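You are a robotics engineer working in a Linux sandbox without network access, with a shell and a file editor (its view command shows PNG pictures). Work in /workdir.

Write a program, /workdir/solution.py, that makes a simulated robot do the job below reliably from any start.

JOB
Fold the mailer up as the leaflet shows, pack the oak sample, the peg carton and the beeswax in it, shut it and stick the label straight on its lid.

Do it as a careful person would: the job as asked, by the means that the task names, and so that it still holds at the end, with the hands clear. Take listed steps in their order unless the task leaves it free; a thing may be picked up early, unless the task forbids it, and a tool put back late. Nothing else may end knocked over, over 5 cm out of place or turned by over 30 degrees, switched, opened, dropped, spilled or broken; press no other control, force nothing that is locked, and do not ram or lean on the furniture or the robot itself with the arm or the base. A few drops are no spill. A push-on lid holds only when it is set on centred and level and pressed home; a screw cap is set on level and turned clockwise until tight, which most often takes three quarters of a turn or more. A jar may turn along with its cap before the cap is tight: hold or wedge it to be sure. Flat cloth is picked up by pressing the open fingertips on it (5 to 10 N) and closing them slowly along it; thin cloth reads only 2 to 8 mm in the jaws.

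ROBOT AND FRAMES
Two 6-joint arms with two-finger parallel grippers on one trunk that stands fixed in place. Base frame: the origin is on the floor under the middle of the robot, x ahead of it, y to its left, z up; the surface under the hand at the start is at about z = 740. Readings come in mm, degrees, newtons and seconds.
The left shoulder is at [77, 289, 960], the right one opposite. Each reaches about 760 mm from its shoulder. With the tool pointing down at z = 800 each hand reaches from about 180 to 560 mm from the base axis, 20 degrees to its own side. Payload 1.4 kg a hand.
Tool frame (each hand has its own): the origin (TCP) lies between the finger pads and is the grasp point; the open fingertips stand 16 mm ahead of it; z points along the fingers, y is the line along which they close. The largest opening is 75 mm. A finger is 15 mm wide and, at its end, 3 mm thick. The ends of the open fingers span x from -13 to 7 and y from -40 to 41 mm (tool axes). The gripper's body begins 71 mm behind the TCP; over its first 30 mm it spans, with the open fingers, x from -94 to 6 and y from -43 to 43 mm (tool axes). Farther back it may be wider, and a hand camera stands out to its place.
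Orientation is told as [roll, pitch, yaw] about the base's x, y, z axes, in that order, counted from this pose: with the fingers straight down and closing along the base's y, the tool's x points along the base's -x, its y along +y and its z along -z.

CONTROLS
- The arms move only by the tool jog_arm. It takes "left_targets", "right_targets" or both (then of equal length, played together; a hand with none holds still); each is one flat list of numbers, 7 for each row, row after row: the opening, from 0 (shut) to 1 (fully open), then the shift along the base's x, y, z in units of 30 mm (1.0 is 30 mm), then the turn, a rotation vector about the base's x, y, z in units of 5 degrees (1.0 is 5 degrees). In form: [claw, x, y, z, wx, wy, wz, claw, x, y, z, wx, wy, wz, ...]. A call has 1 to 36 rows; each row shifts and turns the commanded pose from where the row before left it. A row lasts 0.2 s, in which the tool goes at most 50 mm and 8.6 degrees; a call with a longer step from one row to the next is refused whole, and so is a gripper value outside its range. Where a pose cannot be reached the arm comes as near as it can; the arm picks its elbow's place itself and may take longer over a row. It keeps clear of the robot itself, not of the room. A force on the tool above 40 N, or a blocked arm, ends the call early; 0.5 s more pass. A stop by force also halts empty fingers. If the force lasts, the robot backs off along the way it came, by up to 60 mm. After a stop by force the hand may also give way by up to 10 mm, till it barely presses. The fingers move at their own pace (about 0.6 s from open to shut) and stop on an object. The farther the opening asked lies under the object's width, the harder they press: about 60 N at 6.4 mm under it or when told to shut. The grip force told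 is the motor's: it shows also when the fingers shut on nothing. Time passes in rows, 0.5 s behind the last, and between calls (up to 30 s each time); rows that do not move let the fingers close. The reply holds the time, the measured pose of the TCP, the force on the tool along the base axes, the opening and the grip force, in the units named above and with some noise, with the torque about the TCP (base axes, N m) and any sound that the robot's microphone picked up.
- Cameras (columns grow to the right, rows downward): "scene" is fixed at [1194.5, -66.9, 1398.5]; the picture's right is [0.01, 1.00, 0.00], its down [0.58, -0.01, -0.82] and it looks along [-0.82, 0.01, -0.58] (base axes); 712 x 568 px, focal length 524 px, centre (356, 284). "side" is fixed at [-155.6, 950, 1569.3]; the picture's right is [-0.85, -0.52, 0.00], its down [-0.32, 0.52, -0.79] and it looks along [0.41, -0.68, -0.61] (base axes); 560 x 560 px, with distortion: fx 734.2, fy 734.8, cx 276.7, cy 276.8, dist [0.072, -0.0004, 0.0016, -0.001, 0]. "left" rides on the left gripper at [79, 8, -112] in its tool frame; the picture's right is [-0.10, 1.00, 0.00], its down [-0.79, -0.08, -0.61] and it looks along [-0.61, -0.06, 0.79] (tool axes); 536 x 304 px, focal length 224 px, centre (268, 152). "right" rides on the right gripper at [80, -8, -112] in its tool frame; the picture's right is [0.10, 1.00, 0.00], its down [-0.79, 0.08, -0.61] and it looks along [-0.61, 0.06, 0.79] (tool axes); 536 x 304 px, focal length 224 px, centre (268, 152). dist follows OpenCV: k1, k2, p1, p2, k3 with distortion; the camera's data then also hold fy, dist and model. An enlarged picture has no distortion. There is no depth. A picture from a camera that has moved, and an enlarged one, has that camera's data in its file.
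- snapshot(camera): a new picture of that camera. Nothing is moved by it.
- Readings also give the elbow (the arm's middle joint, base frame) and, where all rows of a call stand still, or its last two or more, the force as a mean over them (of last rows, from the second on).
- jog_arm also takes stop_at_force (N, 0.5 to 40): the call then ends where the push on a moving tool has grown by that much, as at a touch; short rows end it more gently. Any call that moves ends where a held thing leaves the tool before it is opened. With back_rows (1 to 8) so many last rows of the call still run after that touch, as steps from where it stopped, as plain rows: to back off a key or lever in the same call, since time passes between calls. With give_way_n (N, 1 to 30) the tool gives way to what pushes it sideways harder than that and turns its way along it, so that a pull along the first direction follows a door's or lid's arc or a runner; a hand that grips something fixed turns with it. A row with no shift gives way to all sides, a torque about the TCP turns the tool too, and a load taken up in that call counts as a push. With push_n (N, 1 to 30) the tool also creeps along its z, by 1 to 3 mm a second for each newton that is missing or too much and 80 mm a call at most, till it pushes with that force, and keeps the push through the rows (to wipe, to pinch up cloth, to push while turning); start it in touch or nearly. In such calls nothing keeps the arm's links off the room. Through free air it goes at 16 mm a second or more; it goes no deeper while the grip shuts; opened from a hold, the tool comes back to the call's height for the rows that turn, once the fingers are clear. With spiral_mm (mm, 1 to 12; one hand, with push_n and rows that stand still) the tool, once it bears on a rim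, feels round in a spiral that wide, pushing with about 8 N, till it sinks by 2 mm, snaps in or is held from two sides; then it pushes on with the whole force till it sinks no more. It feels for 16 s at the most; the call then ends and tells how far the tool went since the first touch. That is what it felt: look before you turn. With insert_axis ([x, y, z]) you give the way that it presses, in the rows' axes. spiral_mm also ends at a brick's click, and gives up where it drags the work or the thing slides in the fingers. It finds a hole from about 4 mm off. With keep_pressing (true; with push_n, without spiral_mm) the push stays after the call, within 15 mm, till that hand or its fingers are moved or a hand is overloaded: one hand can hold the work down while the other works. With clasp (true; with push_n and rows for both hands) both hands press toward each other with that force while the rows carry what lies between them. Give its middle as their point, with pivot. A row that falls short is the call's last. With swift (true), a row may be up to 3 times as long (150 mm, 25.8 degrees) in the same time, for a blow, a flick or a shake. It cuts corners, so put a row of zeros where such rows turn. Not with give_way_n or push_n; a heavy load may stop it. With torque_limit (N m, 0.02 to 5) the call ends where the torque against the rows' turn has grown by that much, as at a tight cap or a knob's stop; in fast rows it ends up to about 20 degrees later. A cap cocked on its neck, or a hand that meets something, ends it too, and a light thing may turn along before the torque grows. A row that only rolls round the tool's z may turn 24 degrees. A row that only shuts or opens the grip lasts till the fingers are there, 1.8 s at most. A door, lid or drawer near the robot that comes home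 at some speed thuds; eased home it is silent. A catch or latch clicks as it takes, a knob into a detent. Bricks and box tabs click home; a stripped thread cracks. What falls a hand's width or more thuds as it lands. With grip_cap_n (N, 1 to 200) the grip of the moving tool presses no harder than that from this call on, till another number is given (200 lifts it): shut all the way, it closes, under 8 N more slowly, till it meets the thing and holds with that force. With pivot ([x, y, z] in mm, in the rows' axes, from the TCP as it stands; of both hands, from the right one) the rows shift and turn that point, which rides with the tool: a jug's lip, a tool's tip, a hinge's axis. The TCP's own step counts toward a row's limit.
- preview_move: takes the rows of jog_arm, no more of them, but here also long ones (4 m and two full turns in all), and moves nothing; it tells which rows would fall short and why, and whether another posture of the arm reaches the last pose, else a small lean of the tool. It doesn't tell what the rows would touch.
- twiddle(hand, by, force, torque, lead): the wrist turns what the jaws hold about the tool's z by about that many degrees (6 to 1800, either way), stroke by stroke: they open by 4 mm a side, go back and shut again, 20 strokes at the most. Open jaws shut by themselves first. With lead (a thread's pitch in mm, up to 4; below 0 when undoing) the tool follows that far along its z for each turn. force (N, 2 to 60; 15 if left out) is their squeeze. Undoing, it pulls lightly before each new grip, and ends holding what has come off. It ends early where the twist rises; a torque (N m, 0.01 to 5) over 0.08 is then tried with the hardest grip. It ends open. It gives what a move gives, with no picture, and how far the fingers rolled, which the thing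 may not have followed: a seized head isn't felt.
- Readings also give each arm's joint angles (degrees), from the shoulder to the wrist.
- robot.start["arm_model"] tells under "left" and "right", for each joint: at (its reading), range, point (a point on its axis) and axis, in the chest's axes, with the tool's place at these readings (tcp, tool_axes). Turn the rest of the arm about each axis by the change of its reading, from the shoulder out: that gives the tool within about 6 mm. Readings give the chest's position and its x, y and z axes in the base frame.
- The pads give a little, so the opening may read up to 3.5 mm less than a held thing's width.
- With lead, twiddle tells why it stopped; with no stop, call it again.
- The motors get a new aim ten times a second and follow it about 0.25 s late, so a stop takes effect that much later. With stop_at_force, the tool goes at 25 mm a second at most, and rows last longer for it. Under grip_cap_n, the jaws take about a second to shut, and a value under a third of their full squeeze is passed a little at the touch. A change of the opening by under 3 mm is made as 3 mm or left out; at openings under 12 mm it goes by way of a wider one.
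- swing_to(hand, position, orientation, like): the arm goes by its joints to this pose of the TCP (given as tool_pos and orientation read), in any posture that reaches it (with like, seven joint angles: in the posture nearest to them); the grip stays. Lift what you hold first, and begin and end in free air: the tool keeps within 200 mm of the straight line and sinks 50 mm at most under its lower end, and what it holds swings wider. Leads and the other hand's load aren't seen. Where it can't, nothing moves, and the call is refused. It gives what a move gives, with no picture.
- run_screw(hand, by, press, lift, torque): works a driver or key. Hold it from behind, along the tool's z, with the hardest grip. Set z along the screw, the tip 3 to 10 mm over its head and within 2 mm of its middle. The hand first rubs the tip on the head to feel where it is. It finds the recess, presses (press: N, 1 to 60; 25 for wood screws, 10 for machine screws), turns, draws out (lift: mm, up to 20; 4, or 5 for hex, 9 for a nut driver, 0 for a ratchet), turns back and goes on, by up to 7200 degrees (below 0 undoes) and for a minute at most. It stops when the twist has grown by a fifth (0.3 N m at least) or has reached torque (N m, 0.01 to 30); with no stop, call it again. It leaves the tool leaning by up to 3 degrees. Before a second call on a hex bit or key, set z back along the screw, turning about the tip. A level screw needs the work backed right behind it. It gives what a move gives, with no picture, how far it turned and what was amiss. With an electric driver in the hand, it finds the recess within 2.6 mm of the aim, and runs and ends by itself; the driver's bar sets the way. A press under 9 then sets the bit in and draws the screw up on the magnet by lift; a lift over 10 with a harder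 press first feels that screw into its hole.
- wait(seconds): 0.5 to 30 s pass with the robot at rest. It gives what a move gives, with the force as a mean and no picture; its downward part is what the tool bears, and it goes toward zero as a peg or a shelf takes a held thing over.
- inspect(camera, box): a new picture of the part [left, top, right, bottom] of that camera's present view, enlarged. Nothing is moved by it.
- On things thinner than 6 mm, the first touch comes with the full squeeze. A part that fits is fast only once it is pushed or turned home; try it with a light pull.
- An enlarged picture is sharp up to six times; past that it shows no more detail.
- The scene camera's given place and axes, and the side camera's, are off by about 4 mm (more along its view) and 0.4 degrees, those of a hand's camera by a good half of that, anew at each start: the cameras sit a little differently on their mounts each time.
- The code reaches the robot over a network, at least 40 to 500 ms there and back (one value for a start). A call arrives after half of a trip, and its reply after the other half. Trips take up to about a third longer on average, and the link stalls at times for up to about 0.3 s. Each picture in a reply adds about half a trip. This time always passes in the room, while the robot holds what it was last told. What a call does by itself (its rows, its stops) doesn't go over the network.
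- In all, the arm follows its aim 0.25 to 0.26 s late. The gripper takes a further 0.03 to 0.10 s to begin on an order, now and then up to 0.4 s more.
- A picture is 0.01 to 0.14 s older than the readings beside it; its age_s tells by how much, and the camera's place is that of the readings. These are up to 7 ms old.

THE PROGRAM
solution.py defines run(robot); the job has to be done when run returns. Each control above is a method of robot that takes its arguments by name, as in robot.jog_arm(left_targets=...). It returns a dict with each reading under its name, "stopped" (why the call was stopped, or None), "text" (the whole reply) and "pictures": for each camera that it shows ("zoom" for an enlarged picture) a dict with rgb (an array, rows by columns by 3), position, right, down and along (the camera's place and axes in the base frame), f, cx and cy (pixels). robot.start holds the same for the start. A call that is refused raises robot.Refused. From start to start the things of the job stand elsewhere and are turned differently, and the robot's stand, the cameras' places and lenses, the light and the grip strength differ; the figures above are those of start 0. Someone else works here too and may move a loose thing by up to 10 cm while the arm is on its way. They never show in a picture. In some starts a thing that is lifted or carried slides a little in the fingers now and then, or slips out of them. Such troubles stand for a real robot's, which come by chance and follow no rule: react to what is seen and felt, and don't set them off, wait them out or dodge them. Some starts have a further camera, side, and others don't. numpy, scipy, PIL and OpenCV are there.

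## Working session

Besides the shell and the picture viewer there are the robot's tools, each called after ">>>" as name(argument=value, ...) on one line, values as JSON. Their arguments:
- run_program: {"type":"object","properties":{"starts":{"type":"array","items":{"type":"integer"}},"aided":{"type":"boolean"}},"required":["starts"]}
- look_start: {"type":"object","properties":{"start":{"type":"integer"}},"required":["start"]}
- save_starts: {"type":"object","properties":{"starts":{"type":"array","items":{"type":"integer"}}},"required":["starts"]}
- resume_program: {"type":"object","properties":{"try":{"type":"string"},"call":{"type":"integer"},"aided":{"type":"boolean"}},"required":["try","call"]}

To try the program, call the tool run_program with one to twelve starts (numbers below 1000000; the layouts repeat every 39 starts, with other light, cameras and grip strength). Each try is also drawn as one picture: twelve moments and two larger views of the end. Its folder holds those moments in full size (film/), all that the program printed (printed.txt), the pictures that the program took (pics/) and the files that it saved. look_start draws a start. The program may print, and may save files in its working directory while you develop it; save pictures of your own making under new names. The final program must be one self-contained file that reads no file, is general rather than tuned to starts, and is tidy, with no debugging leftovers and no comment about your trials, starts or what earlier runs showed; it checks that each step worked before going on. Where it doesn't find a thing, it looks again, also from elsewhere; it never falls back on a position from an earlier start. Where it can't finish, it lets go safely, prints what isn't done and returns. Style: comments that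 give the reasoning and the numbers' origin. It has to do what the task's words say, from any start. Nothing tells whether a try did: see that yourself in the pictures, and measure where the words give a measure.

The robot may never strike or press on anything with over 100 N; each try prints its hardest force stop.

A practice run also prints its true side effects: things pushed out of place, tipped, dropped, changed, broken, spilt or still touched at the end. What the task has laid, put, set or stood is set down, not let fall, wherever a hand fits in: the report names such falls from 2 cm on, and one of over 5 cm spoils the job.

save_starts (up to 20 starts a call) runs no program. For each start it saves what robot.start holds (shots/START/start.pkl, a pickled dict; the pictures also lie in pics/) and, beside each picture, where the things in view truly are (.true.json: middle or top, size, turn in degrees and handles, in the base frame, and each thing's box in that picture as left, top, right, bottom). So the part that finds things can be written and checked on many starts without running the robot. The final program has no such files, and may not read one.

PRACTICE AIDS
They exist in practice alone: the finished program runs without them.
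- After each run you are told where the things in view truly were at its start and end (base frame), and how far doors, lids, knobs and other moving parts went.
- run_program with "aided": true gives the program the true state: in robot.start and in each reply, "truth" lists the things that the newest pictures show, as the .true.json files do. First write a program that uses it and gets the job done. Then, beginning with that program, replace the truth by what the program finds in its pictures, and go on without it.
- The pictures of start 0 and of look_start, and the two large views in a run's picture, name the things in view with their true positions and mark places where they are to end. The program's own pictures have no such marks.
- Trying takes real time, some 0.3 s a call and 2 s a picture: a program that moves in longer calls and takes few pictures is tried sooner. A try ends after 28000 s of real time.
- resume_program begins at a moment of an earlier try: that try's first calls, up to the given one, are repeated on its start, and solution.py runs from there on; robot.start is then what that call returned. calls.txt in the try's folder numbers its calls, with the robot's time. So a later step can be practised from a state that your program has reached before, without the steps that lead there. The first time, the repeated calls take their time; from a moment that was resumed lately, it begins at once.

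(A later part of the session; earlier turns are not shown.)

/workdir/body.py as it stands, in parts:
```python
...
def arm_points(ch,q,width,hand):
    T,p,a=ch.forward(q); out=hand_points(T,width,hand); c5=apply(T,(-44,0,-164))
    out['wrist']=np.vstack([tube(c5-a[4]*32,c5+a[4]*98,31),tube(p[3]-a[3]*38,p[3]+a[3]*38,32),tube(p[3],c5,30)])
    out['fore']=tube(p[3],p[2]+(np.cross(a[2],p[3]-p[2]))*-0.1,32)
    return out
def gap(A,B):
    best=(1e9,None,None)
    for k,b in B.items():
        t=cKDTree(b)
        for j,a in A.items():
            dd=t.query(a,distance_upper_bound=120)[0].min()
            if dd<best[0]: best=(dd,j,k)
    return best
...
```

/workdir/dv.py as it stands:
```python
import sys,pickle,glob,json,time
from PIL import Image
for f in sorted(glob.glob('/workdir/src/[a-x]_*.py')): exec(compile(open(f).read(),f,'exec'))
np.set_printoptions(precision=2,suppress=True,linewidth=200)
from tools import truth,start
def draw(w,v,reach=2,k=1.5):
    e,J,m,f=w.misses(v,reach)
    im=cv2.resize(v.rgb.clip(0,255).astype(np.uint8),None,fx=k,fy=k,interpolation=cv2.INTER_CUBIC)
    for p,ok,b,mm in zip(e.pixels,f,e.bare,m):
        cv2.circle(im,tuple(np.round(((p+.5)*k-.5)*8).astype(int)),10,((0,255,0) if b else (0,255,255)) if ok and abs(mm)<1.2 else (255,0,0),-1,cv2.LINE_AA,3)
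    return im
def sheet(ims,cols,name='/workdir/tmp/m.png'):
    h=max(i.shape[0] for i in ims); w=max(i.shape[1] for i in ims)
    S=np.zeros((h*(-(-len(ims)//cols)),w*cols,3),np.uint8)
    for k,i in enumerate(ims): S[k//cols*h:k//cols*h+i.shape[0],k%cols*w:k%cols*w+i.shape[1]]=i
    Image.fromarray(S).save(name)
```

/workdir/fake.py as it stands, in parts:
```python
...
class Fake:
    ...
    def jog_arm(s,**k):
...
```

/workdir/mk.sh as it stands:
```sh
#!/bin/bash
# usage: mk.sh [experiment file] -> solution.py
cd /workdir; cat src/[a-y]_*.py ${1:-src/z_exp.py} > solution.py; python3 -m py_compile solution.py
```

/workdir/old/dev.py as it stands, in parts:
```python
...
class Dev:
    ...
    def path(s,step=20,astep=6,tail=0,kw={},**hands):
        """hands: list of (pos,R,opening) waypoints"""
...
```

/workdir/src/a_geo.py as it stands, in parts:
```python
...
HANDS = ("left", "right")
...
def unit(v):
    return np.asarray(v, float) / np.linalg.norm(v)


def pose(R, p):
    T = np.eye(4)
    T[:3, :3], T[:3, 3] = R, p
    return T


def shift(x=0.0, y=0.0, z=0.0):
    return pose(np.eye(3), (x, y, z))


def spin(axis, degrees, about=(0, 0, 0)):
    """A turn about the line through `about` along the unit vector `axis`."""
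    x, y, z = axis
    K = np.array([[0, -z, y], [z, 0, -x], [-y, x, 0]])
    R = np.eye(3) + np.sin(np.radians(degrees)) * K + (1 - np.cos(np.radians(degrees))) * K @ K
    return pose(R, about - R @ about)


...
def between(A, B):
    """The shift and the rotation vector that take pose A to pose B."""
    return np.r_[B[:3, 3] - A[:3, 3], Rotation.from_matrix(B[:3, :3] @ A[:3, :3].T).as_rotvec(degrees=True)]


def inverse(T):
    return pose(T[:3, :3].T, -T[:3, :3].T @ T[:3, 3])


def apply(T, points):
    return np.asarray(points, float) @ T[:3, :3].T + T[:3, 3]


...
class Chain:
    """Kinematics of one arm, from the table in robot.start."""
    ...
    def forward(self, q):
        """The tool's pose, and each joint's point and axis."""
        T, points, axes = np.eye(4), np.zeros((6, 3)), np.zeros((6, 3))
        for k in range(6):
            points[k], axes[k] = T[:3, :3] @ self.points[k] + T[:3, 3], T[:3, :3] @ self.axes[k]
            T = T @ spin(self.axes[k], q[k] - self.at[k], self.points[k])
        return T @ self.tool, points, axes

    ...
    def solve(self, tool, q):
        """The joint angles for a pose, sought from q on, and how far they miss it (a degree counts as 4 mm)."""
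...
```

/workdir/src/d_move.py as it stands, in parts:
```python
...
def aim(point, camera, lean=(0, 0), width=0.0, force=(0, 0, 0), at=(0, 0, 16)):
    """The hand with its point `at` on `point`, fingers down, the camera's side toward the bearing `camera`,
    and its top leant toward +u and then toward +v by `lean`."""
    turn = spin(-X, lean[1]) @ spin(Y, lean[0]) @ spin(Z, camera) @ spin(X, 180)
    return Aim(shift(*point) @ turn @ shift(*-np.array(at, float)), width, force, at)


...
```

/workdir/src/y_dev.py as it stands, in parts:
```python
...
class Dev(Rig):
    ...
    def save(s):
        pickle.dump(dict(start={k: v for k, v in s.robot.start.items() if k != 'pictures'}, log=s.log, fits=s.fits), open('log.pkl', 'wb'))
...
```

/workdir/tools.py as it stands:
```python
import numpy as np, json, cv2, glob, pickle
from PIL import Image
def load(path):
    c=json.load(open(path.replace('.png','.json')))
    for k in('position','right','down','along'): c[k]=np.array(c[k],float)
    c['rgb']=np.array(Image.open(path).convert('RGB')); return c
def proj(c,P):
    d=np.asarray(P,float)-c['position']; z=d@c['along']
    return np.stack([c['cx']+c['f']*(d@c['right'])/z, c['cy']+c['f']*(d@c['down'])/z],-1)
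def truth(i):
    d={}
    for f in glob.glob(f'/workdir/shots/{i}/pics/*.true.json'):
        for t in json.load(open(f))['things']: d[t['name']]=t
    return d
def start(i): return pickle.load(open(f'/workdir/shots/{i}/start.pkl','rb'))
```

```bash
cd /workdir; cut -c1-500 runs/016_start25/log.txt | head -20
```

```text
right hand would fall short: row 3 (row 3: the arm would meet the other arm; short by 72.0 mm and 0.0 degrees; another posture of the arm reaches the last pose)
right hand would fall short: row 3 (row 3: the arm would meet the other arm; short by 135.0 mm and 0.0 degrees; another posture of the arm reaches the last pose)
right hand would fall short: row 3 (row 3: the arm would meet the other arm; short by 25.0 mm and 0.0 degrees; another posture of the arm reaches the last pose)
right hand would fall short: row 3 (row 3: the arm would meet the other arm; short by 74.0 mm and 0.0 degrees; another posture of the arm reaches the last pose)
right hand would fall short: row 3 (row 3: the arm would meet the other arm; short by 167.0 mm and 0.0 degrees; another posture of the arm reaches the last pose)
right hand would fall short: row 3 (row 3: the arm would meet the other arm; short by 182.0 mm and 0.0 degrees; another posture of the arm reaches the last pose)
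right hand would fall short: row 3 (row 3: the arm would meet the other arm; short by 91.0 mm and 0.0 degrees; another posture of the arm reaches the last pose)
```

```bash
cd /workdir; cat > t6.py <<'E'
from body import *
import re
S=start(25); ch={h:Chain(S,h) for h in HANDS}
D=pickle.load(open('runs/016_start25/prev.pkl','rb')); R=[]
import collections; print(collections.Counter(re.sub(r'[\d.]+','#',d[-1]) for d in D).most_common(8))
for Tl,Ta,Tb,wl,wr,t in D:
    m=re.match(r'right hand would fall short: row 3 \(row 3: the arm would meet the other arm; short by ([\d.]+) mm and 0.0',t)
    if not m: continue
    Tr=shift(*unit(Ta[:3,3]-Tb[:3,3])*float(m[1]))@Tb
    ql=ch['left'].solve(Tl,ch['left'].at)[0]; qr=ch['right'].solve(Tr,ch['right'].at)[0]
    g=gap(arm_points(ch['left'],ql,wl*75,'left'),arm_points(ch['right'],qr,wr*75,'right'))
    g0=gap(arm_points(ch['left'],ql,75,'left'),arm_points(ch['right'],qr,75,'right'))
    R.append((Tl,Tr,ql,qr,wl,wr,g,g0))
pickle.dump(R,open('tmp/bound.pkl','wb'))
for k in (6,7):
  G=collections.defaultdict(list)
  for r in R: G[tuple(sorted(r[k][1:]))].append(r[k][0])
  for kk,v in G.items(): print(kk,len(v),np.percentile(v,[0,10,50,90,100]).round())
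  print()
E
python3 t6.py
```

```text
[('right hand would fall short: row # (row #: the arm would meet the other arm; short by # mm and # degrees; another posture of the arm reaches the last pose)', 353), ('every row is in reach', 138), ("right hand would fall short: row #, #, # (row #: the arm would meet the robot's body; short by # mm and # degrees; no clear posture reaches the last pose from here; it does with the tool turned by [-#, #, #] degrees about the base axes)", 4), ("right hand would fall short: row #, #, # (row #: the arm would meet the robot's body; short by # mm and # degrees; no clear posture reaches the last pose from here; it does with the tool turned by [-#, #, -#] degrees about the base axes)", 2), ('right hand would fall short: row # (row #: the arm would meet the other arm; short by # mm and # degrees; no clear posture reaches the last pose from here; it does with the tool turned by [-#, -#, #] degrees about the base axes)', 1), ('right hand would fall short: row # (row #: the arm would meet the other arm; short by # mm and # degrees; no clear posture reaches the last pose from here; it does with the tool turned by [#, -#, #] degrees about the base axes)', 1), ('right hand would fall short: row # (row #: the arm would meet the other arm; short by # mm and # degrees; no clear posture reaches the last pose from here; it does with the tool turned by [#, #, -#] degrees about the base axes)', 1)]
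('palm', 'wrist') 31 [ 1.  1.  3. 19. 29.]
('palm', 'palm') 68 [ 0.  1.  2. 22. 30.]
('finger', 'palm') 114 [ 0.  0.  1.  9. 47.]
('finger', 'finger') 72 [ 0.  0.  1.  2. 24.]
('wrist', 'wrist') 10 [1. 2. 4. 6. 7.]
('cam', 'palm') 29 [ 0.  0.  1. 27. 33.]
('finger', 'wrist') 6 [ 1.  1.  2. 12. 15.]
('cam', 'wrist') 13 [ 1.  1.  2. 27. 47.]
('cam', 'finger') 10 [0. 1. 1. 6. 6.]
('fore', 'wrist') 1 [8. 8. 8. 8. 8.]
('cam', 'cam') 2 [ 0.  1.  6. 10. 11.]

('finger', 'finger') 129 [ 0.  0.  1.  2. 32.]
('finger', 'palm') 129 [ 0.  0.  1.  7. 33.]
('palm', 'wrist') 14 [1. 1. 1. 2. 3.]
('wrist', 'wrist') 5 [1. 2. 4. 5. 6.]
('cam', 'palm') 28 [ 0.  0.  1. 28. 33.]
('finger', 'wrist') 12 [ 1.  2.  6. 14. 18.]
('cam', 'finger') 10 [0. 1. 1. 2. 6.]
('palm', 'palm') 18 [0. 0. 1. 1. 2.]
('cam', 'wrist') 9 [ 1.  1.  2.  9. 31.]
('fore', 'wrist') 1 [8. 8. 8. 8. 8.]
('cam', 'cam') 1 [0. 0. 0. 0. 0.]
```

```bash
cd /workdir; cat > t7.py <<'E'
from body import *
import re
from scipy.optimize import least_squares
S=start(25); ch={h:Chain(S,h) for h in HANDS}
D=pickle.load(open('runs/016_start25/prev.pkl','rb')); R=pickle.load(open('tmp/bound.pkl','rb'))
def links(h,q):
    c=ch[h]; T=np.eye(4); out=[]
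    for k in range(6):
        T=T@spin(c.axes[k],q[k]-c.at[k],c.points[k]); out.append(T)
    tool=T@c.tool; p,a=c.forward(q)[1:]
    c5=apply(tool,(-44,0,-164)); z=tool[:3,2]
    W=pose(np.c_[a[4],np.cross(z,a[4]),z],c5)      # link 5 frame: x = yaw axis
    W4=pose(np.c_[a[4],a[3],np.cross(a[4],a[3])],c5)
    return np.array([tool,W,W4])
L=np.array([[links('left',r[2]),links('right',r[3])] for r in R]); wd=np.array([r[4:6] for r in R])
free=[]
for Tl,Ta,Tb,wl,wr,t in D:
    if t.startswith('every'): free.append([links('left',ch['left'].solve(Tl,ch['left'].at)[0]),links('right',ch['right'].solve(Tb,ch['right'].at)[0])])
free=np.array(free)
pickle.dump((L,wd,free),open('tmp/links.pkl','wb'))
for r,l in zip(R,L):
    if r[6][0]>18:
        A=arm_points(ch['left'],r[2],r[4]*75,'left')[r[6][1]]; B=arm_points(ch['right'],r[3],r[5]*75,'right')[r[6][2]]
        dd,j=cKDTree(B).query(A); i=dd.argmin()
        print(round(r[6][0]),r[6][1:],r[4:6],apply(inverse(l[0,0]),A[i]).round(),apply(inverse(l[1,0]),B[j[i]]).round())
E
python3 t7.py
```

```text
21 ('palm', 'palm') (np.float64(0.0), np.float64(1.0)) [   6.  -43. -101.] [-94.  -2. -62.]
19 ('wrist', 'palm') (np.float64(0.0), np.float64(0.0)) [-145.  -17. -160.] [-78.  43. -62.]
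30 ('cam', 'palm') (np.float64(0.0), np.float64(1.0)) [ 91.   6. -98.] [ -94.   43. -101.]
25 ('palm', 'finger') (np.float64(1.0), np.float64(1.0)) [ -63.  -43. -101.] [-98. -38. -45.]
20 ('palm', 'palm') (np.float64(0.0), np.float64(0.0)) [ -94.  -43. -101.] [-94. -43. -96.]
47 ('cam', 'wrist') (np.float64(0.0), np.float64(1.0)) [ 96.  -8. -98.] [ -84.  -16. -174.]
33 ('finger', 'palm') (np.float64(1.0), np.float64(0.0)) [-77. -57. -62.] [ -94.   12. -101.]
22 ('palm', 'palm') (np.float64(0.0), np.float64(0.0)) [-68. -43. -62.] [ -94.  -43. -101.]
18 ('wrist', 'palm') (np.float64(0.0), np.float64(0.0)) [-126.   57. -140.] [-15.  43. -62.]
18 ('wrist', 'palm') (np.float64(1.0), np.float64(0.0)) [-126.   61. -172.] [-52.  43. -62.]
27 ('finger', 'palm') (np.float64(1.0), np.float64(1.0)) [-77. -38. -34.] [ -94.  -43. -101.]
47 ('palm', 'finger') (np.float64(0.0), np.float64(1.0)) [-69. -43. -96.] [  7. -66. -62.]
29 ('palm', 'finger') (np.float64(0.0), np.float64(1.0)) [-32. -43. -72.] [-98.  48. -62.]
45 ('palm', 'finger') (np.float64(0.0), np.float64(1.0)) [ -38.  -43. -101.] [-27. -63. -56.]
24 ('finger', 'finger') (np.float64(1.0), np.float64(0.0)) [-98.  38. -45.] [-98. -10. -62.]
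24 ('cam', 'palm') (np.float64(0.0), np.float64(1.0)) [ 96.  -8. -98.] [ -94.  -25. -101.]
21 ('palm', 'finger') (np.float64(1.0), np.float64(0.0)) [-94. -43. -84.] [-98.   0. -45.]
31 ('cam', 'wrist') (np.float64(1.0), np.float64(0.0)) [ 96.  24. -98.] [ -85.   -5. -146.]
32 ('cam', 'palm') (np.float64(0.0), np.float64(0.0)) [ 96.  -8. -98.] [ -88.   43. -101.]
29 ('wrist', 'palm') (np.float64(0.0), np.float64(0.0)) [ -45.  -44. -156.] [-78. -43. -62.]
19 ('wrist', 'palm') (np.float64(0.0), np.float64(0.0)) [ -82.  -58. -171.] [-94. -43. -62.]
19 ('wrist', 'palm') (np.float64(1.0), np.float64(0.0)) [-103.    4. -162.] [-94. -43. -84.]
27 ('cam', 'palm') (np.float64(0.0), np.float64(0.0)) [ 96.  24. -98.] [ -94.   31. -101.]
22 ('palm', 'palm') (np.float64(0.0), np.float64(0.0)) [-68. -43. -62.] [ -94.  -43. -101.]
29 ('palm', 'palm') (np.float64(0.0), np.float64(0.0)) [ -94.  -43. -101.] [-88. -43. -84.]
24 ('palm', 'palm') (np.float64(0.0), np.float64(0.0)) [ -44.  -43. -101.] [-94.  43. -62.]
19 ('palm', 'finger') (np.float64(0.0), np.float64(0.0)) [-15. -43. -62.] [-98.   8. -58.]
33 ('cam', 'palm') (np.float64(1.0), np.float64(1.0)) [ 96.  -8. -98.] [ -94.   18. -101.]
30 ('palm', 'palm') (np.float64(0.0), np.float64(0.0)) [-94. -34. -62.] [ -94.   43. -101.]
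22 ('palm', 'palm') (np.float64(0.0), np.float64(0.0)) [   6.  -43. -101.] [-94. -43. -62.]
30 ('palm', 'palm') (np.float64(0.0), np.float64(0.0)) [ -38.  -43. -101.] [-94. -43. -62.]
23 ('cam', 'palm') (np.float64(1.0), np.float64(0.0)) [ 96.  -3. -98.] [ -94.  -43. -101.]
```

```bash
cd /workdir; cat > t8.py <<'E'
from dv import *
from scipy.optimize import least_squares
L,wd,free=pickle.load(open('tmp/links.pkl','rb'))
rng=np.random.default_rng(int(sys.argv[1]))
# capsules: link, a, b, r  (sampled with 5 spheres), mirrored in y when flagged
init=[(0,1,(-44,20,-80),(-44,20,-100),45),(0,1,(0,5,5),(-40,10,-60),12),(0,0,(-44,0,-100),(-44,0,-160),35),(0,0,(0,0,-110),(80,0,-112),18),(1,0,(-20,0,0),(80,0,0),32),(2,0,(60,-20,0),(60,20,0),32),(0,1,(-80,20,-60),(-80,20,-90),15)]
T=np.linspace(0,1,5)[:,None]
def spheres(x):
    out=[]
    for (l,m,*_),p in zip(init,x.reshape(-1,7)):
        c=p[:3]+(p[3:6]-p[:3])*T
        out+=[(l,*q,p[6]) for q in c]
        if m: out+=[(l,q[0],-q[1],q[2],p[6]) for q in c]
    return np.array(out)
def gaps(Ls,S,soft):
    li=S[:,0].astype(int); P=[np.einsum('nkij,kj->nki',Ls[:,h][:,li,:3,:3],S[:,1:4])+Ls[:,h][:,li,:3,3] for h in(0,1)]
    d=np.sqrt(np.maximum((P[0]**2).sum(2)[:,:,None]+(P[1]**2).sum(2)[:,None]-2*P[0]@P[1].transpose(0,2,1),0))-S[:,4][:,None]-S[:,4]
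    d=d.reshape(len(d),-1); m=d.min(1)
    if not soft: return m
    w=np.exp(-(d-m[:,None])/soft); return (w*d).sum(1)/w.sum(1)
L=L.copy(); L[:,:,:,:3,3]-=(390,0,800); free=free.copy(); free[:,:,:,:3,3]-=(390,0,800)
x0=np.array([[*a,*b,r] for l,m,a,b,r in init],float).ravel(); x=x0+rng.normal(0,8,len(x0))
for soft in (6,2):
    f=lambda x:np.r_[gaps(L,spheres(x),soft),np.minimum(gaps(free,spheres(x),soft),0),(x-x0)*.05]
    x=least_squares(f,x,loss='soft_l1',f_scale=3,max_nfev=25).x
g=gaps(L,spheres(x),0); print(np.percentile(g,[0,5,25,50,75,95,100])); print(x.reshape(-1,7).round())
E
OMP_NUM_THREADS=1 timeout 500 python3 t8.py 1 & OMP_NUM_THREADS=1 timeout 500 python3 t8.py 2; wait
```

```text
Traceback (most recent call last):
  File "/workdir/t8.py", line 25, in <module>
    x=least_squares(f,x,loss='soft_l1',f_scale=3,max_nfev=25).x
      ~~~~~~~~~~~~~^^^^^^^^^^^^^^^^^^^^^^^^^^^^^^^^^^^^^^^^^^
  File "/workdir/t8.py", line 24, in <lambda>
    f=lambda x:np.r_[gaps(L,spheres(x),soft),np.minimum(gaps(free,spheres(x),soft),0),(x-x0)*.05]
                     ~~~~^^^^^^^^^^^^^^^^^^^
  File "/workdir/t8.py", line 16, in gaps
    li=S[:,0].astype(int); P=[np.einsum('nkij,kj->nki',Ls[:,h][:,li,:3,:3],S[:,1:4])+Ls[:,h][:,li,:3,3] for h in(0,1)]
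                              ~~~~~~~~~~~~~~~~~~~~~~~~~~~~~~~~~~~~~~~~~~~~~~~~~~~~~~^~~~~~~~~~~~~~~~~~~
ValueError: operands could not be broadcast together with shapes (356,50,3) (50,356,3) 
Traceback (most recent call last):
  File "/workdir/t8.py", line 25, in <module>
    x=least_squares(f,x,loss='soft_l1',f_scale=3,max_nfev=25).x
      ~~~~~~~~~~~~~^^^^^^^^^^^^^^^^^^^^^^^^^^^^^^^^^^^^^^^^^^
  File "/workdir/t8.py", line 24, in <lambda>
    f=lambda x:np.r_[gaps(L,spheres(x),soft),np.minimum(gaps(free,spheres(x),soft),0),(x-x0)*.05]
                     ~~~~^^^^^^^^^^^^^^^^^^^
  File "/workdir/t8.py", line 16, in gaps
    li=S[:,0].astype(int); P=[np.einsum('nkij,kj->nki',Ls[:,h][:,li,:3,:3],S[:,1:4])+Ls[:,h][:,li,:3,3] for h in(0,1)]
                              ~~~~~~~~~~~~~~~~~~~~~~~~~~~~~~~~~~~~~~~~~~~~~~~~~~~~~~^~~~~~~~~~~~~~~~~~~
ValueError: operands could not be broadcast together with shapes (356,50,3) (50,356,3) 
```

```bash
cd /workdir; sed -i "s/Ls\[:,h\]\[:,li,:3,3\]/Ls[:,h][:,li][...,:3,3]/" t8.py; OMP_NUM_THREADS=1 timeout 500 python3 t8.py 1 2>&1 | tail -9 > tmp/o1 & OMP_NUM_THREADS=1 timeout 500 python3 t8.py 2 2>&1 | tail -9; wait; cat tmp/o1
```

```text
[-13.68  -6.13  -2.48  -0.55   1.6    5.66  16.95]
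[[ -18.  135.  -68. -130.   44. -104.    4.]
 [  98.   47.   12.  -69. -126. -146.    5.]
 [ -86.   -4.  -97.  -35.  -81. -218.    8.]
 [   9.  -69. -158.  106.   -6. -128.    5.]
 [ -72.   14.    8.   80.   35.   -6.   13.]
 [  29.  -32.  -17.   79.   18.    5.    6.]
 [ -58.   25.  -39.  -25.   37. -107.    5.]]
[-8.84 -5.54 -2.53 -0.66  1.48  7.56 24.14]
[[  11.   60.  -78.  -78.   65. -122.    5.]
 [   6.   51.   10.  -74.   16.  -72.    6.]
 [ -62.   -8.  -97.  -42.   45. -160.    4.]
 [ -15.   12. -101.  117.  -21. -121.    6.]
 [ -58.  -16.  -18.   82.   -2.  -51.   32.]
 [  94.  -49.    3.   17.  -21.  -52.    6.]
 [ -83.   23.  -22. -116.   39. -112.    5.]]
```

```bash
cd /workdir; cat > t9.py <<'E'
from body import *
for f in sys.argv[1:]:
    D=pickle.load(open(f+'/log.pkl','rb')); ch={h:Chain(D['start'],h) for h in HANDS}
    e=D['log'][-1]; r=e['r']
    for name,T in (('cmd',{h:e[h][0] for h in HANDS}),('true aim',{h:e[h][1] for h in HANDS}),('read',{h:pose(Rotation.from_euler('xyz',r[h+'_orientation'],degrees=True).as_matrix()@np.diag([-1.,1,-1]),r[h+'_tool_pos']) for h in HANDS})):
        q={h:ch[h].solve(T[h],ch[h].at)[0] for h in HANDS}
        print(name,*[gap(*[arm_points(ch[h],q[h],w or r[h+'_width'],h) for h in HANDS]) for w in (0,75)],q['left'].round(),q['right'].round())
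E
python3 t9.py runs/015_start25 runs/015_start64
```

```text
cmd (np.float64(40.840184178730105), 'fore', 'wrist') (np.float64(37.889221385567176), 'finger', 'finger') [ 33.  65.  73.  50.  69. -69.] [ 60.  38.  97.  43.  99. -16.]
true aim (np.float64(47.218350248083624), 'fore', 'wrist') (np.float64(47.218350248083624), 'fore', 'wrist') [ 33.  59.  67.  51.  65. -69.] [ 60.  38.  97.  42. 100. -16.]
read (np.float64(48.579768844462954), 'fore', 'wrist') (np.float64(48.579768844462954), 'fore', 'wrist') [ 33.  58.  69.  49.  63. -68.] [ 60.  38.  97.  42.  99. -16.]
cmd (np.float64(42.446560996936775), 'fore', 'wrist') (np.float64(35.40348495561019), 'finger', 'finger') [ 33.  64.  74.  50.  68. -69.] [ 61.  37.  97.  42.  99. -15.]
true aim (np.float64(46.74561297688007), 'fore', 'wrist') (np.float64(46.74561297688007), 'fore', 'wrist') [ 33.  58.  67.  50.  65. -69.] [ 60.  38.  97.  42. 100. -16.]
read (np.float64(46.88182008245367), 'fore', 'wrist') (np.float64(46.88182008245367), 'fore', 'wrist') [ 33.  57.  70.  48.  63. -68.] [ 60.  38.  97.  43.  98. -16.]
```

```bash
cd /workdir; cat > tmp/prev.py <<'E'
def experiment(d):
    n = int(os.getcwd().split('start')[-1]); rng = np.random.default_rng(n + 5); B = shift(390, 0, 740) @ spin(Z, -90); out = []; t0 = time.time()
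    def row(A, C, w): s = between(A, C); return [float(x) for x in (w, *(s[:3] / 30), *(s[3:] / 5))]
    def ok(h, T):
        q, m = d.arms[h].chain.solve(T, d.arms[h].q); return m < .1 and np.abs(q[:, None] - d.arms[h].chain.limits).min() > 3 and q[2] > 14
    def some(h, lo, hi):
        s = 1 if h == 'right' else -1; c = rng.choice([0, 0, 0, 30, -45, -90, -90, -150]) + rng.normal(0, 10)
        return B @ aim((s * rng.uniform(lo, hi), rng.uniform(-130, 110), rng.choice([0, 60, 120]) + rng.uniform(0, 40)), c if s > 0 else -180 - c, (s * rng.uniform(-10, 50), rng.uniform(-35, 20))).tool
    for phase, w in enumerate((1., 0.)):
      if phase: d.robot.jog_arm(left_targets=[0.] * 35, right_targets=[0.] * 35)
      while len(out) < 700 * (phase + 1) and time.time() - t0 < 260 * (phase + 1):
        a, b = HANDS[::rng.choice([1, -1])]; s = 1 if b == 'right' else -1
        bar = rng.random() < .2
        Tl = some(a, -60, 70) if not bar else d.arms[a].told
        Tb = some(b, -90, 0) if not bar else shift(-150) @ some(b, 0, 250)
        Ta = shift(*unit([rng.normal(0, .4), -s, abs(rng.normal(0, .3))]) * 280) @ Tb if not bar else shift(170, 0, rng.uniform(0, 100)) @ Tb
        if not (ok(a, Tl) and ok(b, Ta) and ok(b, Tb)): continue
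        L = row(d.arms[a].told, Tl, w) + 2 * row(Tl, Tl, w); R = row(d.arms[b].told, Ta, w) + row(Ta, Ta, w) + row(Ta, Tb, w)
        try: text = d.robot.preview_move(**{a + '_targets': L, b + '_targets': R})['text']
        except d.robot.Refused as e: text = 'REFUSED ' + str(e)
        out.append((a, b, Tl, Ta, Tb, w, text))
    pickle.dump(out, open('prev.pkl', 'wb')); print(len(out))
E
./mk.sh tmp/prev.py
```

```text
(no output)
```

>>> run_program(starts=[25,64])

```text
start 25: the program ran to its end; ended at 478 s after 1401 calls; force stops 0; side effects: none; picture: runs/017_start25/film.png
truly, at the start (base frame, mm): mailer middle [405.0, -4.0, 741.0], turned -104.0 degrees; oak sample middle [526.0, 335.0, 748.0], turned -73.0 degrees; mailer inside top [409.0, -5.0, 743.0], turned -104.0 degrees; peg carton middle [276.0, 287.0, 748.0], turned -89.0 degrees; beeswax middle [357.0, 331.0, 748.0], turned -154.0 degrees; label middle [263.0, -355.0, 815.0], turned -83.0 degrees; label feeder middle [296.0, -351.0, 777.0], turned -83.0 degrees; mailer left front ear middle [344.0, 131.0, 741.0], turned to -0.0 degrees (shut 90.0, open 0.0); mailer left inner wall middle [455.0, 193.0, 741.0], turned to 0.0 degrees (shut 90.0, open 0.0); mailer left wall top middle [446.0, 157.0, 741.0], turned to 0.0 degrees (shut 90.0, open 0.0); mailer left outer wall middle [436.0, 120.0, 741.0], turned to -0.0 degrees (shut 90.0, open 0.0); mailer right inner wall middle [355.0, -201.0, 741.0], turned to 0.0 degrees (shut 90.0, open 0.0); mailer right wall top middle [364.0, -165.0, 741.0], turned to 0.0 degrees (shut 90.0, open 0.0); mailer front wall middle [314.0, 19.0, 741.0], turned to 0.0 degrees (shut 90.0, open 0.0); mailer left back ear middle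 [523.0, 86.0, 741.0], turned to 0.0 degrees (shut 90.0, open 0.0); mailer right outer wall middle [373.0, -128.0, 741.0], turned to -0.0 degrees (shut 90.0, open 0.0)
truly, at the end (base frame, mm): mailer middle [405.0, -4.0, 741.0], turned -104.0 degrees; oak sample middle [526.0, 335.0, 748.0], turned -73.0 degrees; mailer inside top [409.0, -5.0, 743.0], turned -104.0 degrees; peg carton middle [276.0, 287.0, 748.0], turned -89.0 degrees; beeswax middle [357.0, 331.0, 748.0], turned -154.0 degrees; label middle [263.0, -355.0, 815.0], turned -83.0 degrees; label feeder middle [296.0, -351.0, 777.0], turned -83.0 degrees; mailer left front ear middle [344.0, 131.0, 741.0], turned to -0.0 degrees (shut 90.0, open 0.0); mailer left inner wall middle [455.0, 193.0, 741.0], turned to 0.0 degrees (shut 90.0, open 0.0); mailer left wall top middle [446.0, 157.0, 741.0], turned to 0.0 degrees (shut 90.0, open 0.0); mailer left outer wall middle [436.0, 120.0, 741.0], turned to -0.0 degrees (shut 90.0, open 0.0); mailer right inner wall middle [355.0, -201.0, 741.0], turned to 0.0 degrees (shut 90.0, open 0.0); mailer right wall top middle [364.0, -165.0, 741.0], turned to 0.0 degrees (shut 90.0, open 0.0); mailer front wall middle [314.0, 19.0, 741.0], turned to 0.0 degrees (shut 90.0, open 0.0); mailer left back ear middle [523.0, 86.0, 741.0], turned to 0.0 degrees (shut 90.0, open 0.0); mailer right outer wall middle [373.0, -128.0, 741.0], turned to -0.0 degrees (shut 90.0, open 0.0)
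truly, parts that move: mailer left front ear turns from 90 (shut) to 0 (open) degrees: -0 at the start, -0 to -0 on the way, -0 at the end; mailer left inner wall turns from 90 (shut) to 0 (open) degrees: 0 at the start, 0 to 0 on the way, 0 at the end; mailer left wall top turns from 90 (shut) to 0 (open) degrees: 0 at the start, 0 to 0 on the way, 0 at the end; mailer left outer wall turns from 90 (shut) to 0 (open) degrees: -0 at the start, -0 to -0 on the way, -0 at the end; mailer right inner wall turns from 90 (shut) to 0 (open) degrees: 0 at the start, 0 to 0 on the way, 0 at the end; mailer right wall top turns from 90 (shut) to 0 (open) degrees: 0 at the start, 0 to 0 on the way, 0 at the end; mailer front wall turns from 90 (shut) to 0 (open) degrees: 0 at the start, 0 to 0 on the way, 0 at the end; mailer left back ear turns from 90 (shut) to 0 (open) degrees: 0 at the start, 0 to 0 on the way, 0 at the end
1400

start 64: the program ran to its end; ended at 198 s after 1401 calls; force stops 0; side effects: none; picture: runs/017_start64/film.png
truly, at the start (base frame, mm): mailer middle [405.0, -4.0, 741.0], turned -104.0 degrees; oak sample middle [526.0, 335.0, 748.0], turned -73.0 degrees; mailer inside top [409.0, -5.0, 743.0], turned -104.0 degrees; peg carton middle [276.0, 287.0, 748.0], turned -89.0 degrees; beeswax middle [357.0, 331.0, 748.0], turned -154.0 degrees; label middle [263.0, -355.0, 815.0], turned -83.0 degrees; label feeder middle [296.0, -351.0, 777.0], turned -83.0 degrees; mailer left front ear middle [344.0, 131.0, 741.0], turned to -0.0 degrees (shut 90.0, open 0.0); mailer left inner wall middle [455.0, 193.0, 741.0], turned to 0.0 degrees (shut 90.0, open 0.0); mailer left wall top middle [446.0, 157.0, 741.0], turned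 to 0.0 degrees (shut 90.0, open 0.0); mailer left outer wall middle [436.0, 120.0, 741.0], turned to -0.0 degrees (shut 90.0, open 0.0); mailer right inner wall middle [355.0, -201.0, 741.0], turned to 0.0 degrees (shut 90.0, open 0.0); mailer front wall middle [314.0, 19.0, 741.0], turned to 0.0 degrees (shut 90.0, open 0.0); mailer right wall top middle [364.0, -165.0, 741.0], turned to 0.0 degrees (shut 90.0, open 0.0); mailer left back ear middle [523.0, 86.0, 741.0], turned to 0.0 degrees (shut 90.0, open 0.0); mailer right outer wall middle [373.0, -128.0, 741.0], turned to -0.0 degrees (shut 90.0, open 0.0)
truly, at the end (base frame, mm): mailer middle [405.0, -4.0, 741.0], turned -104.0 degrees; oak sample middle [526.0, 335.0, 748.0], turned -73.0 degrees; mailer inside top [409.0, -5.0, 743.0], turned -104.0 degrees; peg carton middle [276.0, 287.0, 748.0], turned -89.0 degrees; beeswax middle [357.0, 331.0, 748.0], turned -154.0 degrees; label middle [263.0, -355.0, 815.0], turned -83.0 degrees; label feeder middle [296.0, -351.0, 777.0], turned -83.0 degrees; mailer left front ear middle [344.0, 131.0, 741.0], turned to -0.0 degrees (shut 90.0, open 0.0); mailer left inner wall middle [455.0, 193.0, 741.0], turned to 0.0 degrees (shut 90.0, open 0.0); mailer left wall top middle [446.0, 157.0, 741.0], turned to 0.0 degrees (shut 90.0, open 0.0); mailer left outer wall middle [436.0, 120.0, 741.0], turned to -0.0 degrees (shut 90.0, open 0.0); mailer right inner wall middle [355.0, -201.0, 741.0], turned to 0.0 degrees (shut 90.0, open 0.0); mailer front wall middle [314.0, 19.0, 741.0], turned to 0.0 degrees (shut 90.0, open 0.0); mailer right wall top middle [364.0, -165.0, 741.0], turned to 0.0 degrees (shut 90.0, open 0.0); mailer left back ear middle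 [523.0, 86.0, 741.0], turned to 0.0 degrees (shut 90.0, open 0.0); mailer right outer wall middle [373.0, -128.0, 741.0], turned to -0.0 degrees (shut 90.0, open 0.0)
truly, parts that move: mailer left front ear turns from 90 (shut) to 0 (open) degrees: -0 at the start, -0 to -0 on the way, -0 at the end; mailer left inner wall turns from 90 (shut) to 0 (open) degrees: 0 at the start, 0 to 0 on the way, 0 at the end; mailer left wall top turns from 90 (shut) to 0 (open) degrees: 0 at the start, 0 to 0 on the way, 0 at the end; mailer left outer wall turns from 90 (shut) to 0 (open) degrees: -0 at the start, -0 to -0 on the way, -0 at the end; mailer right inner wall turns from 90 (shut) to 0 (open) degrees: 0 at the start, 0 to 0 on the way, 0 at the end; mailer front wall turns from 90 (shut) to 0 (open) degrees: 0 at the start, 0 to 0 on the way, 0 at the end; mailer right wall top turns from 90 (shut) to 0 (open) degrees: 0 at the start, 0 to 0 on the way, 0 at the end; mailer left back ear turns from 90 (shut) to 0 (open) degrees: 0 at the start, 0 to 0 on the way, 0 at the end
1400
```

```bash
cd /workdir; cat > capsfit.py <<'E'
"""Fits spheres on the links to the robot's own clearance check (preview data)."""
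from body import *
import re,os
import scipy.sparse as sp
S=start(25); ch={h:Chain(S,h) for h in HANDS}
def links(c,q,w):
    tool,p,a=c.forward(q); c5=apply(tool,(-44,0,-164)); z=tool[:3,2]; f=unit(p[3]-p[2]-a[3]*((p[3]-p[2])@a[3])); p3=p[3]+a[3]*((c5-p[3])@a[3])
    return np.array([tool,tool@shift(y=w/2),tool@np.diag([1,-1,1,1.])@shift(y=w/2),pose(np.c_[a[4],np.cross(z,a[4]),z],c5),pose(np.c_[a[4],a[3],np.cross(a[4],a[3])],c5),pose(np.c_[f,a[3],np.cross(f,a[3])],p3)])
if __name__=='__main__':
  if not os.path.exists('tmp/samples.pkl'):
    D=[('left','right',Tl,Ta,Tb,1.,t) for Tl,Ta,Tb,wl,wr,t in pickle.load(open('runs/016_start25/prev.pkl','rb'))]
    for k in(25,64): D+=pickle.load(open(f'runs/017_start{k}/prev.pkl','rb'))
    out=[]
    for a,b,Tl,Ta,Tb,w,t in D:
        m=re.match(b+r" hand would fall short: row 3 \(row 3: the arm would meet the (other arm|robot's body); short by ([\d.]+) mm and 0.0",t)
        if not m and not t.startswith('every'): continue
        def at(h,T): return links(ch[h],ch[h].solve(T,ch[h].at)[0],w*75)
        La=at(a,Tl); back=unit(Ta[:3,3]-Tb[:3,3])
        if m:
            out.append((1 if m[1]=='other arm' else 2,w,La,at(b,shift(*back*float(m[2]))@Tb)))
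            if float(m[2])<220: out.append((0,w,La,at(b,shift(*back*(float(m[2])+30))@Tb)))
        else: out.append((0,w,La,at(b,Tb)))
    pickle.dump(out,open('tmp/samples.pkl','wb'))
  out=pickle.load(open('tmp/samples.pkl','rb')); kind=np.array([o[0] for o in out]); W=np.array([o[1] for o in out]); L=np.array([o[2:] for o in out])
  print(np.bincount(kind)); barL=L[kind==2]; keep=kind<2; L,kind,W=L[keep].astype(np.float32),kind[keep],W[keep]; L[...,:3,3]-=(390,0,800)
  rng=np.random.default_rng(int(sys.argv[1]))
  s=[(0,-44,y,-85,35) for y in(-15,15)]+[(0,x,y,-85,15) for x in(-85,-5) for y in(-35,35)]+[(0,-44,0,-125,30),(0,80,0,-112,20),(0,40,0,-115,15)]+[(1,0,4,5,8),(1,-30,8,-20,10),(1,-75,10,-50,12),(1,-10,15,-50,12)]+[(3,0,0,0,32),(4,0,0,0,32),(4,60,0,0,32),(4,-70,0,0,35),(5,0,0,0,35),(5,-50,0,0,30),(5,-100,0,0,30)]
  s=np.array(s,float); s[:,1:]+=rng.normal(0,3,s[:,1:].shape)
  def expand(s):
      idx=np.r_[np.arange(len(s)),np.where(s[:,0]==1)[0]]; li=s[idx,0].astype(int); li[len(s):]=2; return idx,li
  def ev(s):
      idx,li=expand(s); c=s[idx,1:4].astype(np.float32); r=s[idx,4].astype(np.float32); P=[np.einsum('nkij,kj->nki',L[:,h][:,li][...,:3,:3],c)+L[:,h][:,li][...,:3,3] for h in(0,1)]
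      d=np.sqrt(np.maximum((P[0]**2).sum(2)[:,:,None]+(P[1]**2).sum(2)[:,None]-2*P[0]@P[1].transpose(0,2,1),0))-r[:,None]-r
      k=d.reshape(len(d),-1).argmin(1); i,j=k//len(idx),k%len(idx); n=np.arange(len(d)); u=P[0][n,i]-P[1][n,j]; u/=np.linalg.norm(u,axis=1,keepdims=True)
      J=np.zeros((len(d),len(s),4))
      for h,m,sg in((0,i,1),(1,j,-1)):
          np.add.at(J,(n,idx[m]),np.c_[sg*np.einsum('nij,ni->nj',L[n,h,li[m]][:,:3,:3],u),-np.ones(len(d))])
      g=d[n,i,j]; e=np.where(kind==1,g,np.minimum(g,0)); return e,J.reshape(len(d),-1)*((kind==1)|(g<0))[:,None],idx[i],idx[j]
  cost=lambda e:np.sqrt(1+(e/2)**2).sum()
  def fit(s,n):
      for _ in range(n):
          e,J,i,j=ev(s); w=1/np.sqrt(1+(e/2)**2); st=np.linalg.solve(J.T@(J*w[:,None])+.6*np.eye(J.shape[1]),-J.T@(w*e)); s=s.copy(); s[:,1:]+=np.clip(st,-8,8).reshape(-1,4); s[:,4]=np.clip(s[:,4],2,60)
      return s
  t0=time.time(); s=fit(s,25)
  while time.time()-t0<300:
      e,J,i,j=ev(s); use=np.bincount(np.r_[i[kind==1],j[kind==1]],minlength=len(s)); c0=cost(e)
      p=np.maximum(e,0)**2; t=s.copy()
      for n in rng.choice(len(e),2,p=p/p.sum()):
          k=rng.choice([i[n],j[n]]); new=s[k].copy(); new[1:4]+=rng.normal(0,18,3); new[4]*=.7
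          if new[0]<2 and rng.random()<.3: new[0]=1-new[0]
          t=np.vstack([t,new])
      t=t[np.r_[use>3,True,True]]; t=fit(t,7)
      if cost(ev(t)[0])+8*len(t)<c0+8*len(s): s=t
  e,J,i,j=ev(s); use=np.bincount(np.r_[i[kind==1],j[kind==1]],minlength=len(s)); o=np.lexsort((s[:,1],s[:,0]))
  print(cost(e),np.percentile(e[kind==1],[0,1,5,25,50,75,95,99,100]).round(1)); print(np.c_[s,use][o].round().astype(int).tolist()); np.save(f'tmp/spheres{sys.argv[1]}.npy',s[o])
E
export OMP_NUM_THREADS=1; (sleep 40; timeout 500 python3 capsfit.py 2 > tmp/o1 2>&1) & timeout 500 python3 capsfit.py 1; wait; cat tmp/o1
```

```text
[3006 1637  236]
5286.7217 [-16.8  -6.3  -3.3  -1.1  -0.    1.    3.5   5.5  10.4]
[[0, -120, 41, -120, 2, 56], [0, -110, 5, -97, 2, 31], [0, -104, 0, -85, 3, 37], [0, -100, -23, -58, 2, 41], [0, -98, 25, -57, 2, 24], [0, -95, 45, -78, 3, 38], [0, -95, -44, -75, 2, 39], [0, -88, -25, -97, 3, 18], [0, -87, 24, -170, 6, 29], [0, -75, 45, -142, 5, 25], [0, -73, 38, -45, 3, 36], [0, -63, 44, -72, 2, 14], [0, -56, -37, -98, 4, 27], [0, -54, 37, -89, 2, 13], [0, -42, 1, -155, 27, 95], [0, -34, 31, -70, 2, 14], [0, -34, 22, -68, 3, 17], [0, -18, 10, 22, 3, 18], [0, -12, 47, -76, 4, 28], [0, -12, 20, -13, 2, 15], [0, -11, -62, -92, 3, 23], [0, -9, -20, 29, 4, 29], [0, 18, 10, 31, 2, 11], [0, 42, -6, -126, 5, 23], [0, 44, 9, -84, 5, 18], [0, 76, -1, -111, 4, 21], [0, 96, 0, -130, 5, 38], [0, 104, 2, -109, 4, 51], [1, -99, 16, -50, 2, 84], [1, -99, -13, -107, 2, 50], [1, -95, 32, -63, 2, 82], [1, -93, 1, -43, 2, 42], [1, -90, 30, -49, 2, 86], [1, -82, 29, -73, 2, 36], [1, -80, -45, -113, 2, 25], [1, -71, 35, -62, 2, 33], [1, -60, 38, -61, 2, 33], [1, -54, 35, -55, 3, 43], [1, -48, -1, -33, 2, 21], [1, -43, 18, -20, 3, 54], [1, -23, 10, -56, 2, 10], [1, -22, 30, -68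, 3, 27], [1, 1, 35, -64, 3, 38], [1, 4, -52, -78, 2, 29], [1, 12, 28, -46, 3, 26], [1, 13, 9, -43, 3, 24], [1, 15, 7, 13, 3, 30], [4, -100, -20, -15, 2, 25], [4, -100, -21, 13, 2, 36], [4, -98, -9, 24, 3, 40], [4, -97, 23, -24, 4, 59], [4, -96, 2, -19, 4, 27], [4, -95, 4, 9, 5, 51], [4, -93, 17, 26, 4, 80], [4, -90, 35, 13, 2, 71], [4, -88, 8, -43, 7, 37], [4, -79, -5, 40, 4, 12], [4, -78, 21, 0, 9, 92], [4, -74, -13, 32, 4, 10], [4, -71, 38, -37, 3, 28], [4, -64, 13, -51, 6, 14], [4, -57, 23, -28, 7, 40], [4, -47, -23, -25, 4, 11], [4, -9, -39, 16, 4, 20], [4, 40, -29, -20, 5, 34], [4, 51, -15, -3, 11, 31], [4, 61, -25, 50, 6, 27], [4, 73, -27, -1, 4, 47], [4, 84, -1, -46, 2, 25], [4, 85, -9, 45, 5, 17], [4, 87, -18, -24, 6, 121], [4, 90, -30, 15, 5, 89], [4, 94, -13, 22, 5, 38], [4, 95, 4, -29, 2, 31], [4, 97, -14, 0, 5, 50], [4, 101, 14, 2, 4, 30], [4, 102, 14, 24, 3, 30], [4, 103, 6, 23, 2, 13], [5, -241, -16, 23, 59, 11], [5, -215, 43, 45, 45, 14], [5, -154, 0, 33, 39, 22], [5, -57, 0, 10, 33, 23], [5, -12, 0, 3, 41, 52], [5, -9, -4, -18, 34, 18], [5, -6, -33, 5, 15, 32], [5, 6, 42, -20, 8, 41], [5, 10, 13, 5, 32, 85], [5, 12, -13, -14, 31, 85], [5, 22, -46, 17, 4, 34], [5, 24, -25, 33, 4, 14], [5, 45, -11, -27, 12, 5]]
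[3006 1637  236]
5268.741 [-16.7  -6.2  -3.1  -0.9   0.1   1.2   3.4   5.8  17.3]
[[0, -104, 3, -80, 3, 32], [0, -100, 23, -54, 2, 30], [0, -100, 18, -94, 2, 21], [0, -99, -18, -84, 3, 37], [0, -94, -19, -49, 2, 20], [0, -92, -45, -86, 3, 13], [0, -92, -41, -79, 3, 26], [0, -88, 25, -33, 2, 23], [0, -87, 32, -106, 3, 44], [0, -80, 56, -103, 2, 22], [0, -79, -49, -77, 2, 18], [0, -76, -34, -97, 3, 26], [0, -54, 46, -70, 2, 17], [0, -42, -32, -106, 3, 21], [0, -41, 0, -153, 24, 71], [0, -39, 43, -82, 3, 12], [0, -38, 0, -101, 4, 16], [0, -8, 43, -87, 4, 25], [0, -8, 23, -3, 2, 10], [0, 4, -45, -79, 3, 18], [0, 15, -30, -71, 4, 14], [0, 46, 6, -113, 5, 24], [0, 67, -7, -116, 5, 21], [0, 84, 12, -99, 2, 12], [0, 93, -2, -103, 3, 22], [0, 94, 4, -126, 5, 35], [0, 109, 5, -113, 2, 31], [1, -98, -6, -66, 2, 39], [1, -97, 20, -48, 3, 107], [1, -94, 21, -71, 3, 55], [1, -91, 7, -42, 2, 53], [1, -89, 37, -64, 2, 86], [1, -79, 2, -28, 2, 38], [1, -77, 32, -41, 2, 64], [1, -71, 37, -61, 3, 69], [1, -43, 3, 8, 2, 35], [1, -42, 11, -40, 2, 31], [1, -30, 11, -10, 3, 51], [1, -24, -44, -45, 3, 44], [1, -21, 33, -67, 3, 47], [1, 1, 6, 12, 3, 40], [1, 13, 33, -60, 3, 41], [1, 20, 27, -50, 2, 24], [1, 26, 13, 13, 2, 32], [3, -23, 20, -14, 11, 51], [4, -100, -10, 5, 2, 33], [4, -98, -16, 10, 4, 32], [4, -96, 1, -30, 5, 52], [4, -94, 26, 17, 3, 69], [4, -94, 26, -39, 2, 27], [4, -94, 5, 33, 4, 71], [4, -91, 40, -18, 2, 57], [4, -89, 24, -18, 4, 40], [4, -84, 18, 8, 7, 72], [4, -80, -3, -56, 7, 21], [4, -79, 12, 26, 3, 27], [4, -78, 32, -70, 4, 20], [4, -71, 28, -43, 4, 25], [4, -61, 25, 13, 2, 17], [4, -57, 30, -20, 4, 37], [4, -56, 18, 32, 5, 29], [4, -50, 55, -83, 3, 17], [4, 4, -46, 22, 2, 22], [4, 26, -43, -1, 2, 25], [4, 42, -30, 21, 6, 40], [4, 61, -27, -25, 6, 60], [4, 71, -38, 2, 2,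 29], [4, 75, 1, -34, 6, 36], [4, 85, 4, 36, 9, 28], [4, 89, -30, 12, 4, 64], [4, 91, -24, 35, 5, 47], [4, 91, -21, -16, 5, 104], [4, 92, -23, 60, 2, 28], [4, 93, -4, -27, 4, 44], [4, 95, 26, 7, 6, 43], [4, 97, -29, -5, 3, 67], [4, 100, -5, -9, 3, 34], [5, -255, -13, 20, 60, 17], [5, -213, 52, 50, 40, 12], [5, -140, 0, 34, 36, 18], [5, -118, -4, 27, 29, 7], [5, -48, 1, 9, 35, 27], [5, -11, -1, -6, 41, 37], [5, -8, -64, 9, 2, 19], [5, -2, -6, -11, 38, 71], [5, -1, 9, 5, 37, 83], [5, 7, -8, 23, 24, 28], [5, 16, 45, -17, 4, 35], [5, 20, -46, -3, 5, 35]]
```

```bash
cd /workdir; cat > caps.py <<'E'
"""The robot's own clearance check, as fitted from previews (0 = refused, +-4 mm)."""
from capsfit import links
from dv import *
SETS=[np.load(f'/workdir/tmp/spheres{k}.npy') for k in(1,2)]
SETS=[np.vstack([s,s[s[:,0]==1]+(1,0,0,0,0)]) for s in SETS]
NAMES=['palm','finger','finger','w5','w4','fore']
def balls(Lk,s): T=Lk[s[:,0].astype(int)]; return np.einsum('kij,kj->ki',T[:,:3,:3],s[:,1:4])+T[:,:3,3]
def gap(La,Lb):
    out=[]
    for s in SETS:
        d=np.linalg.norm(balls(La,s)[:,None]-balls(Lb,s),axis=2)-s[:,4][:,None]-s[:,4]; i,j=np.unravel_index(d.argmin(),d.shape); out.append((d.min(),NAMES[int(s[i,0])],NAMES[int(s[j,0])]))
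    return (np.mean([o[0] for o in out]),)+min(out)[1:]
def bar(Lk,box=((-60,-430,800),(150,430,865))):
    s=np.vstack(SETS); p=balls(Lk,s); d=np.linalg.norm(np.maximum(np.maximum(box[0]-p,p-box[1]),0),axis=1)-s[:,4]; return d.min(),NAMES[int(s[d.argmin(),0])]
if __name__=='__main__':
    for f in sys.argv[1:]:
        D=pickle.load(open(f+'/log.pkl','rb')); ch={h:Chain(D['start'],h) for h in HANDS}; e=D['log'][-1]; r=e['r']
        print(gap(*[links(ch[h],ch[h].solve(e[h][0],ch[h].at)[0],r[h+'_width']) for h in HANDS]))
    out=pickle.load(open('tmp/samples.pkl','rb'))
    for box in (((-60,-430,800),(150,430,865)),((-60,-430,800),(140,430,865)),((-60,-430,780),(140,430,865)),((-60,-430,780),(140,430,875)),((-60,-430,780),(130,430,875))):
        print(box,np.percentile([bar(o[3],np.array(box))[0] for o in out if o[0]==2],[0,5,25,50,75,95,100]).round(),np.percentile([bar(o[3],np.array(box))[0] for o in out if o[0]==0],[0,1,5]).round())
E
python3 caps.py runs/015_start25 runs/015_start64
```

```text
(np.float64(-1.1274438657896746), 'fore', 'w4')
(np.float64(-3.651325175020796), 'fore', 'w4')
((-60, -430, 800), (150, 430, 865)) [-9. -5. -2.  1.  5. 26. 76.] [-9. -3.  8.]
((-60, -430, 800), (140, 430, 865)) [-9. -4.  2.  8. 14. 33. 85.] [-9. -3. 15.]
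((-60, -430, 780), (140, 430, 865)) [-9. -4.  2.  8. 14. 33. 85.] [-9. -3. 15.]
((-60, -430, 780), (140, 430, 875)) [-9. -5. -2.  5. 12. 32. 82.] [-9. -4. 10.]
((-60, -430, 780), (130, 430, 875)) [-9. -4.  3. 13. 21. 38. 92.] [-6. -3. 18.]
```

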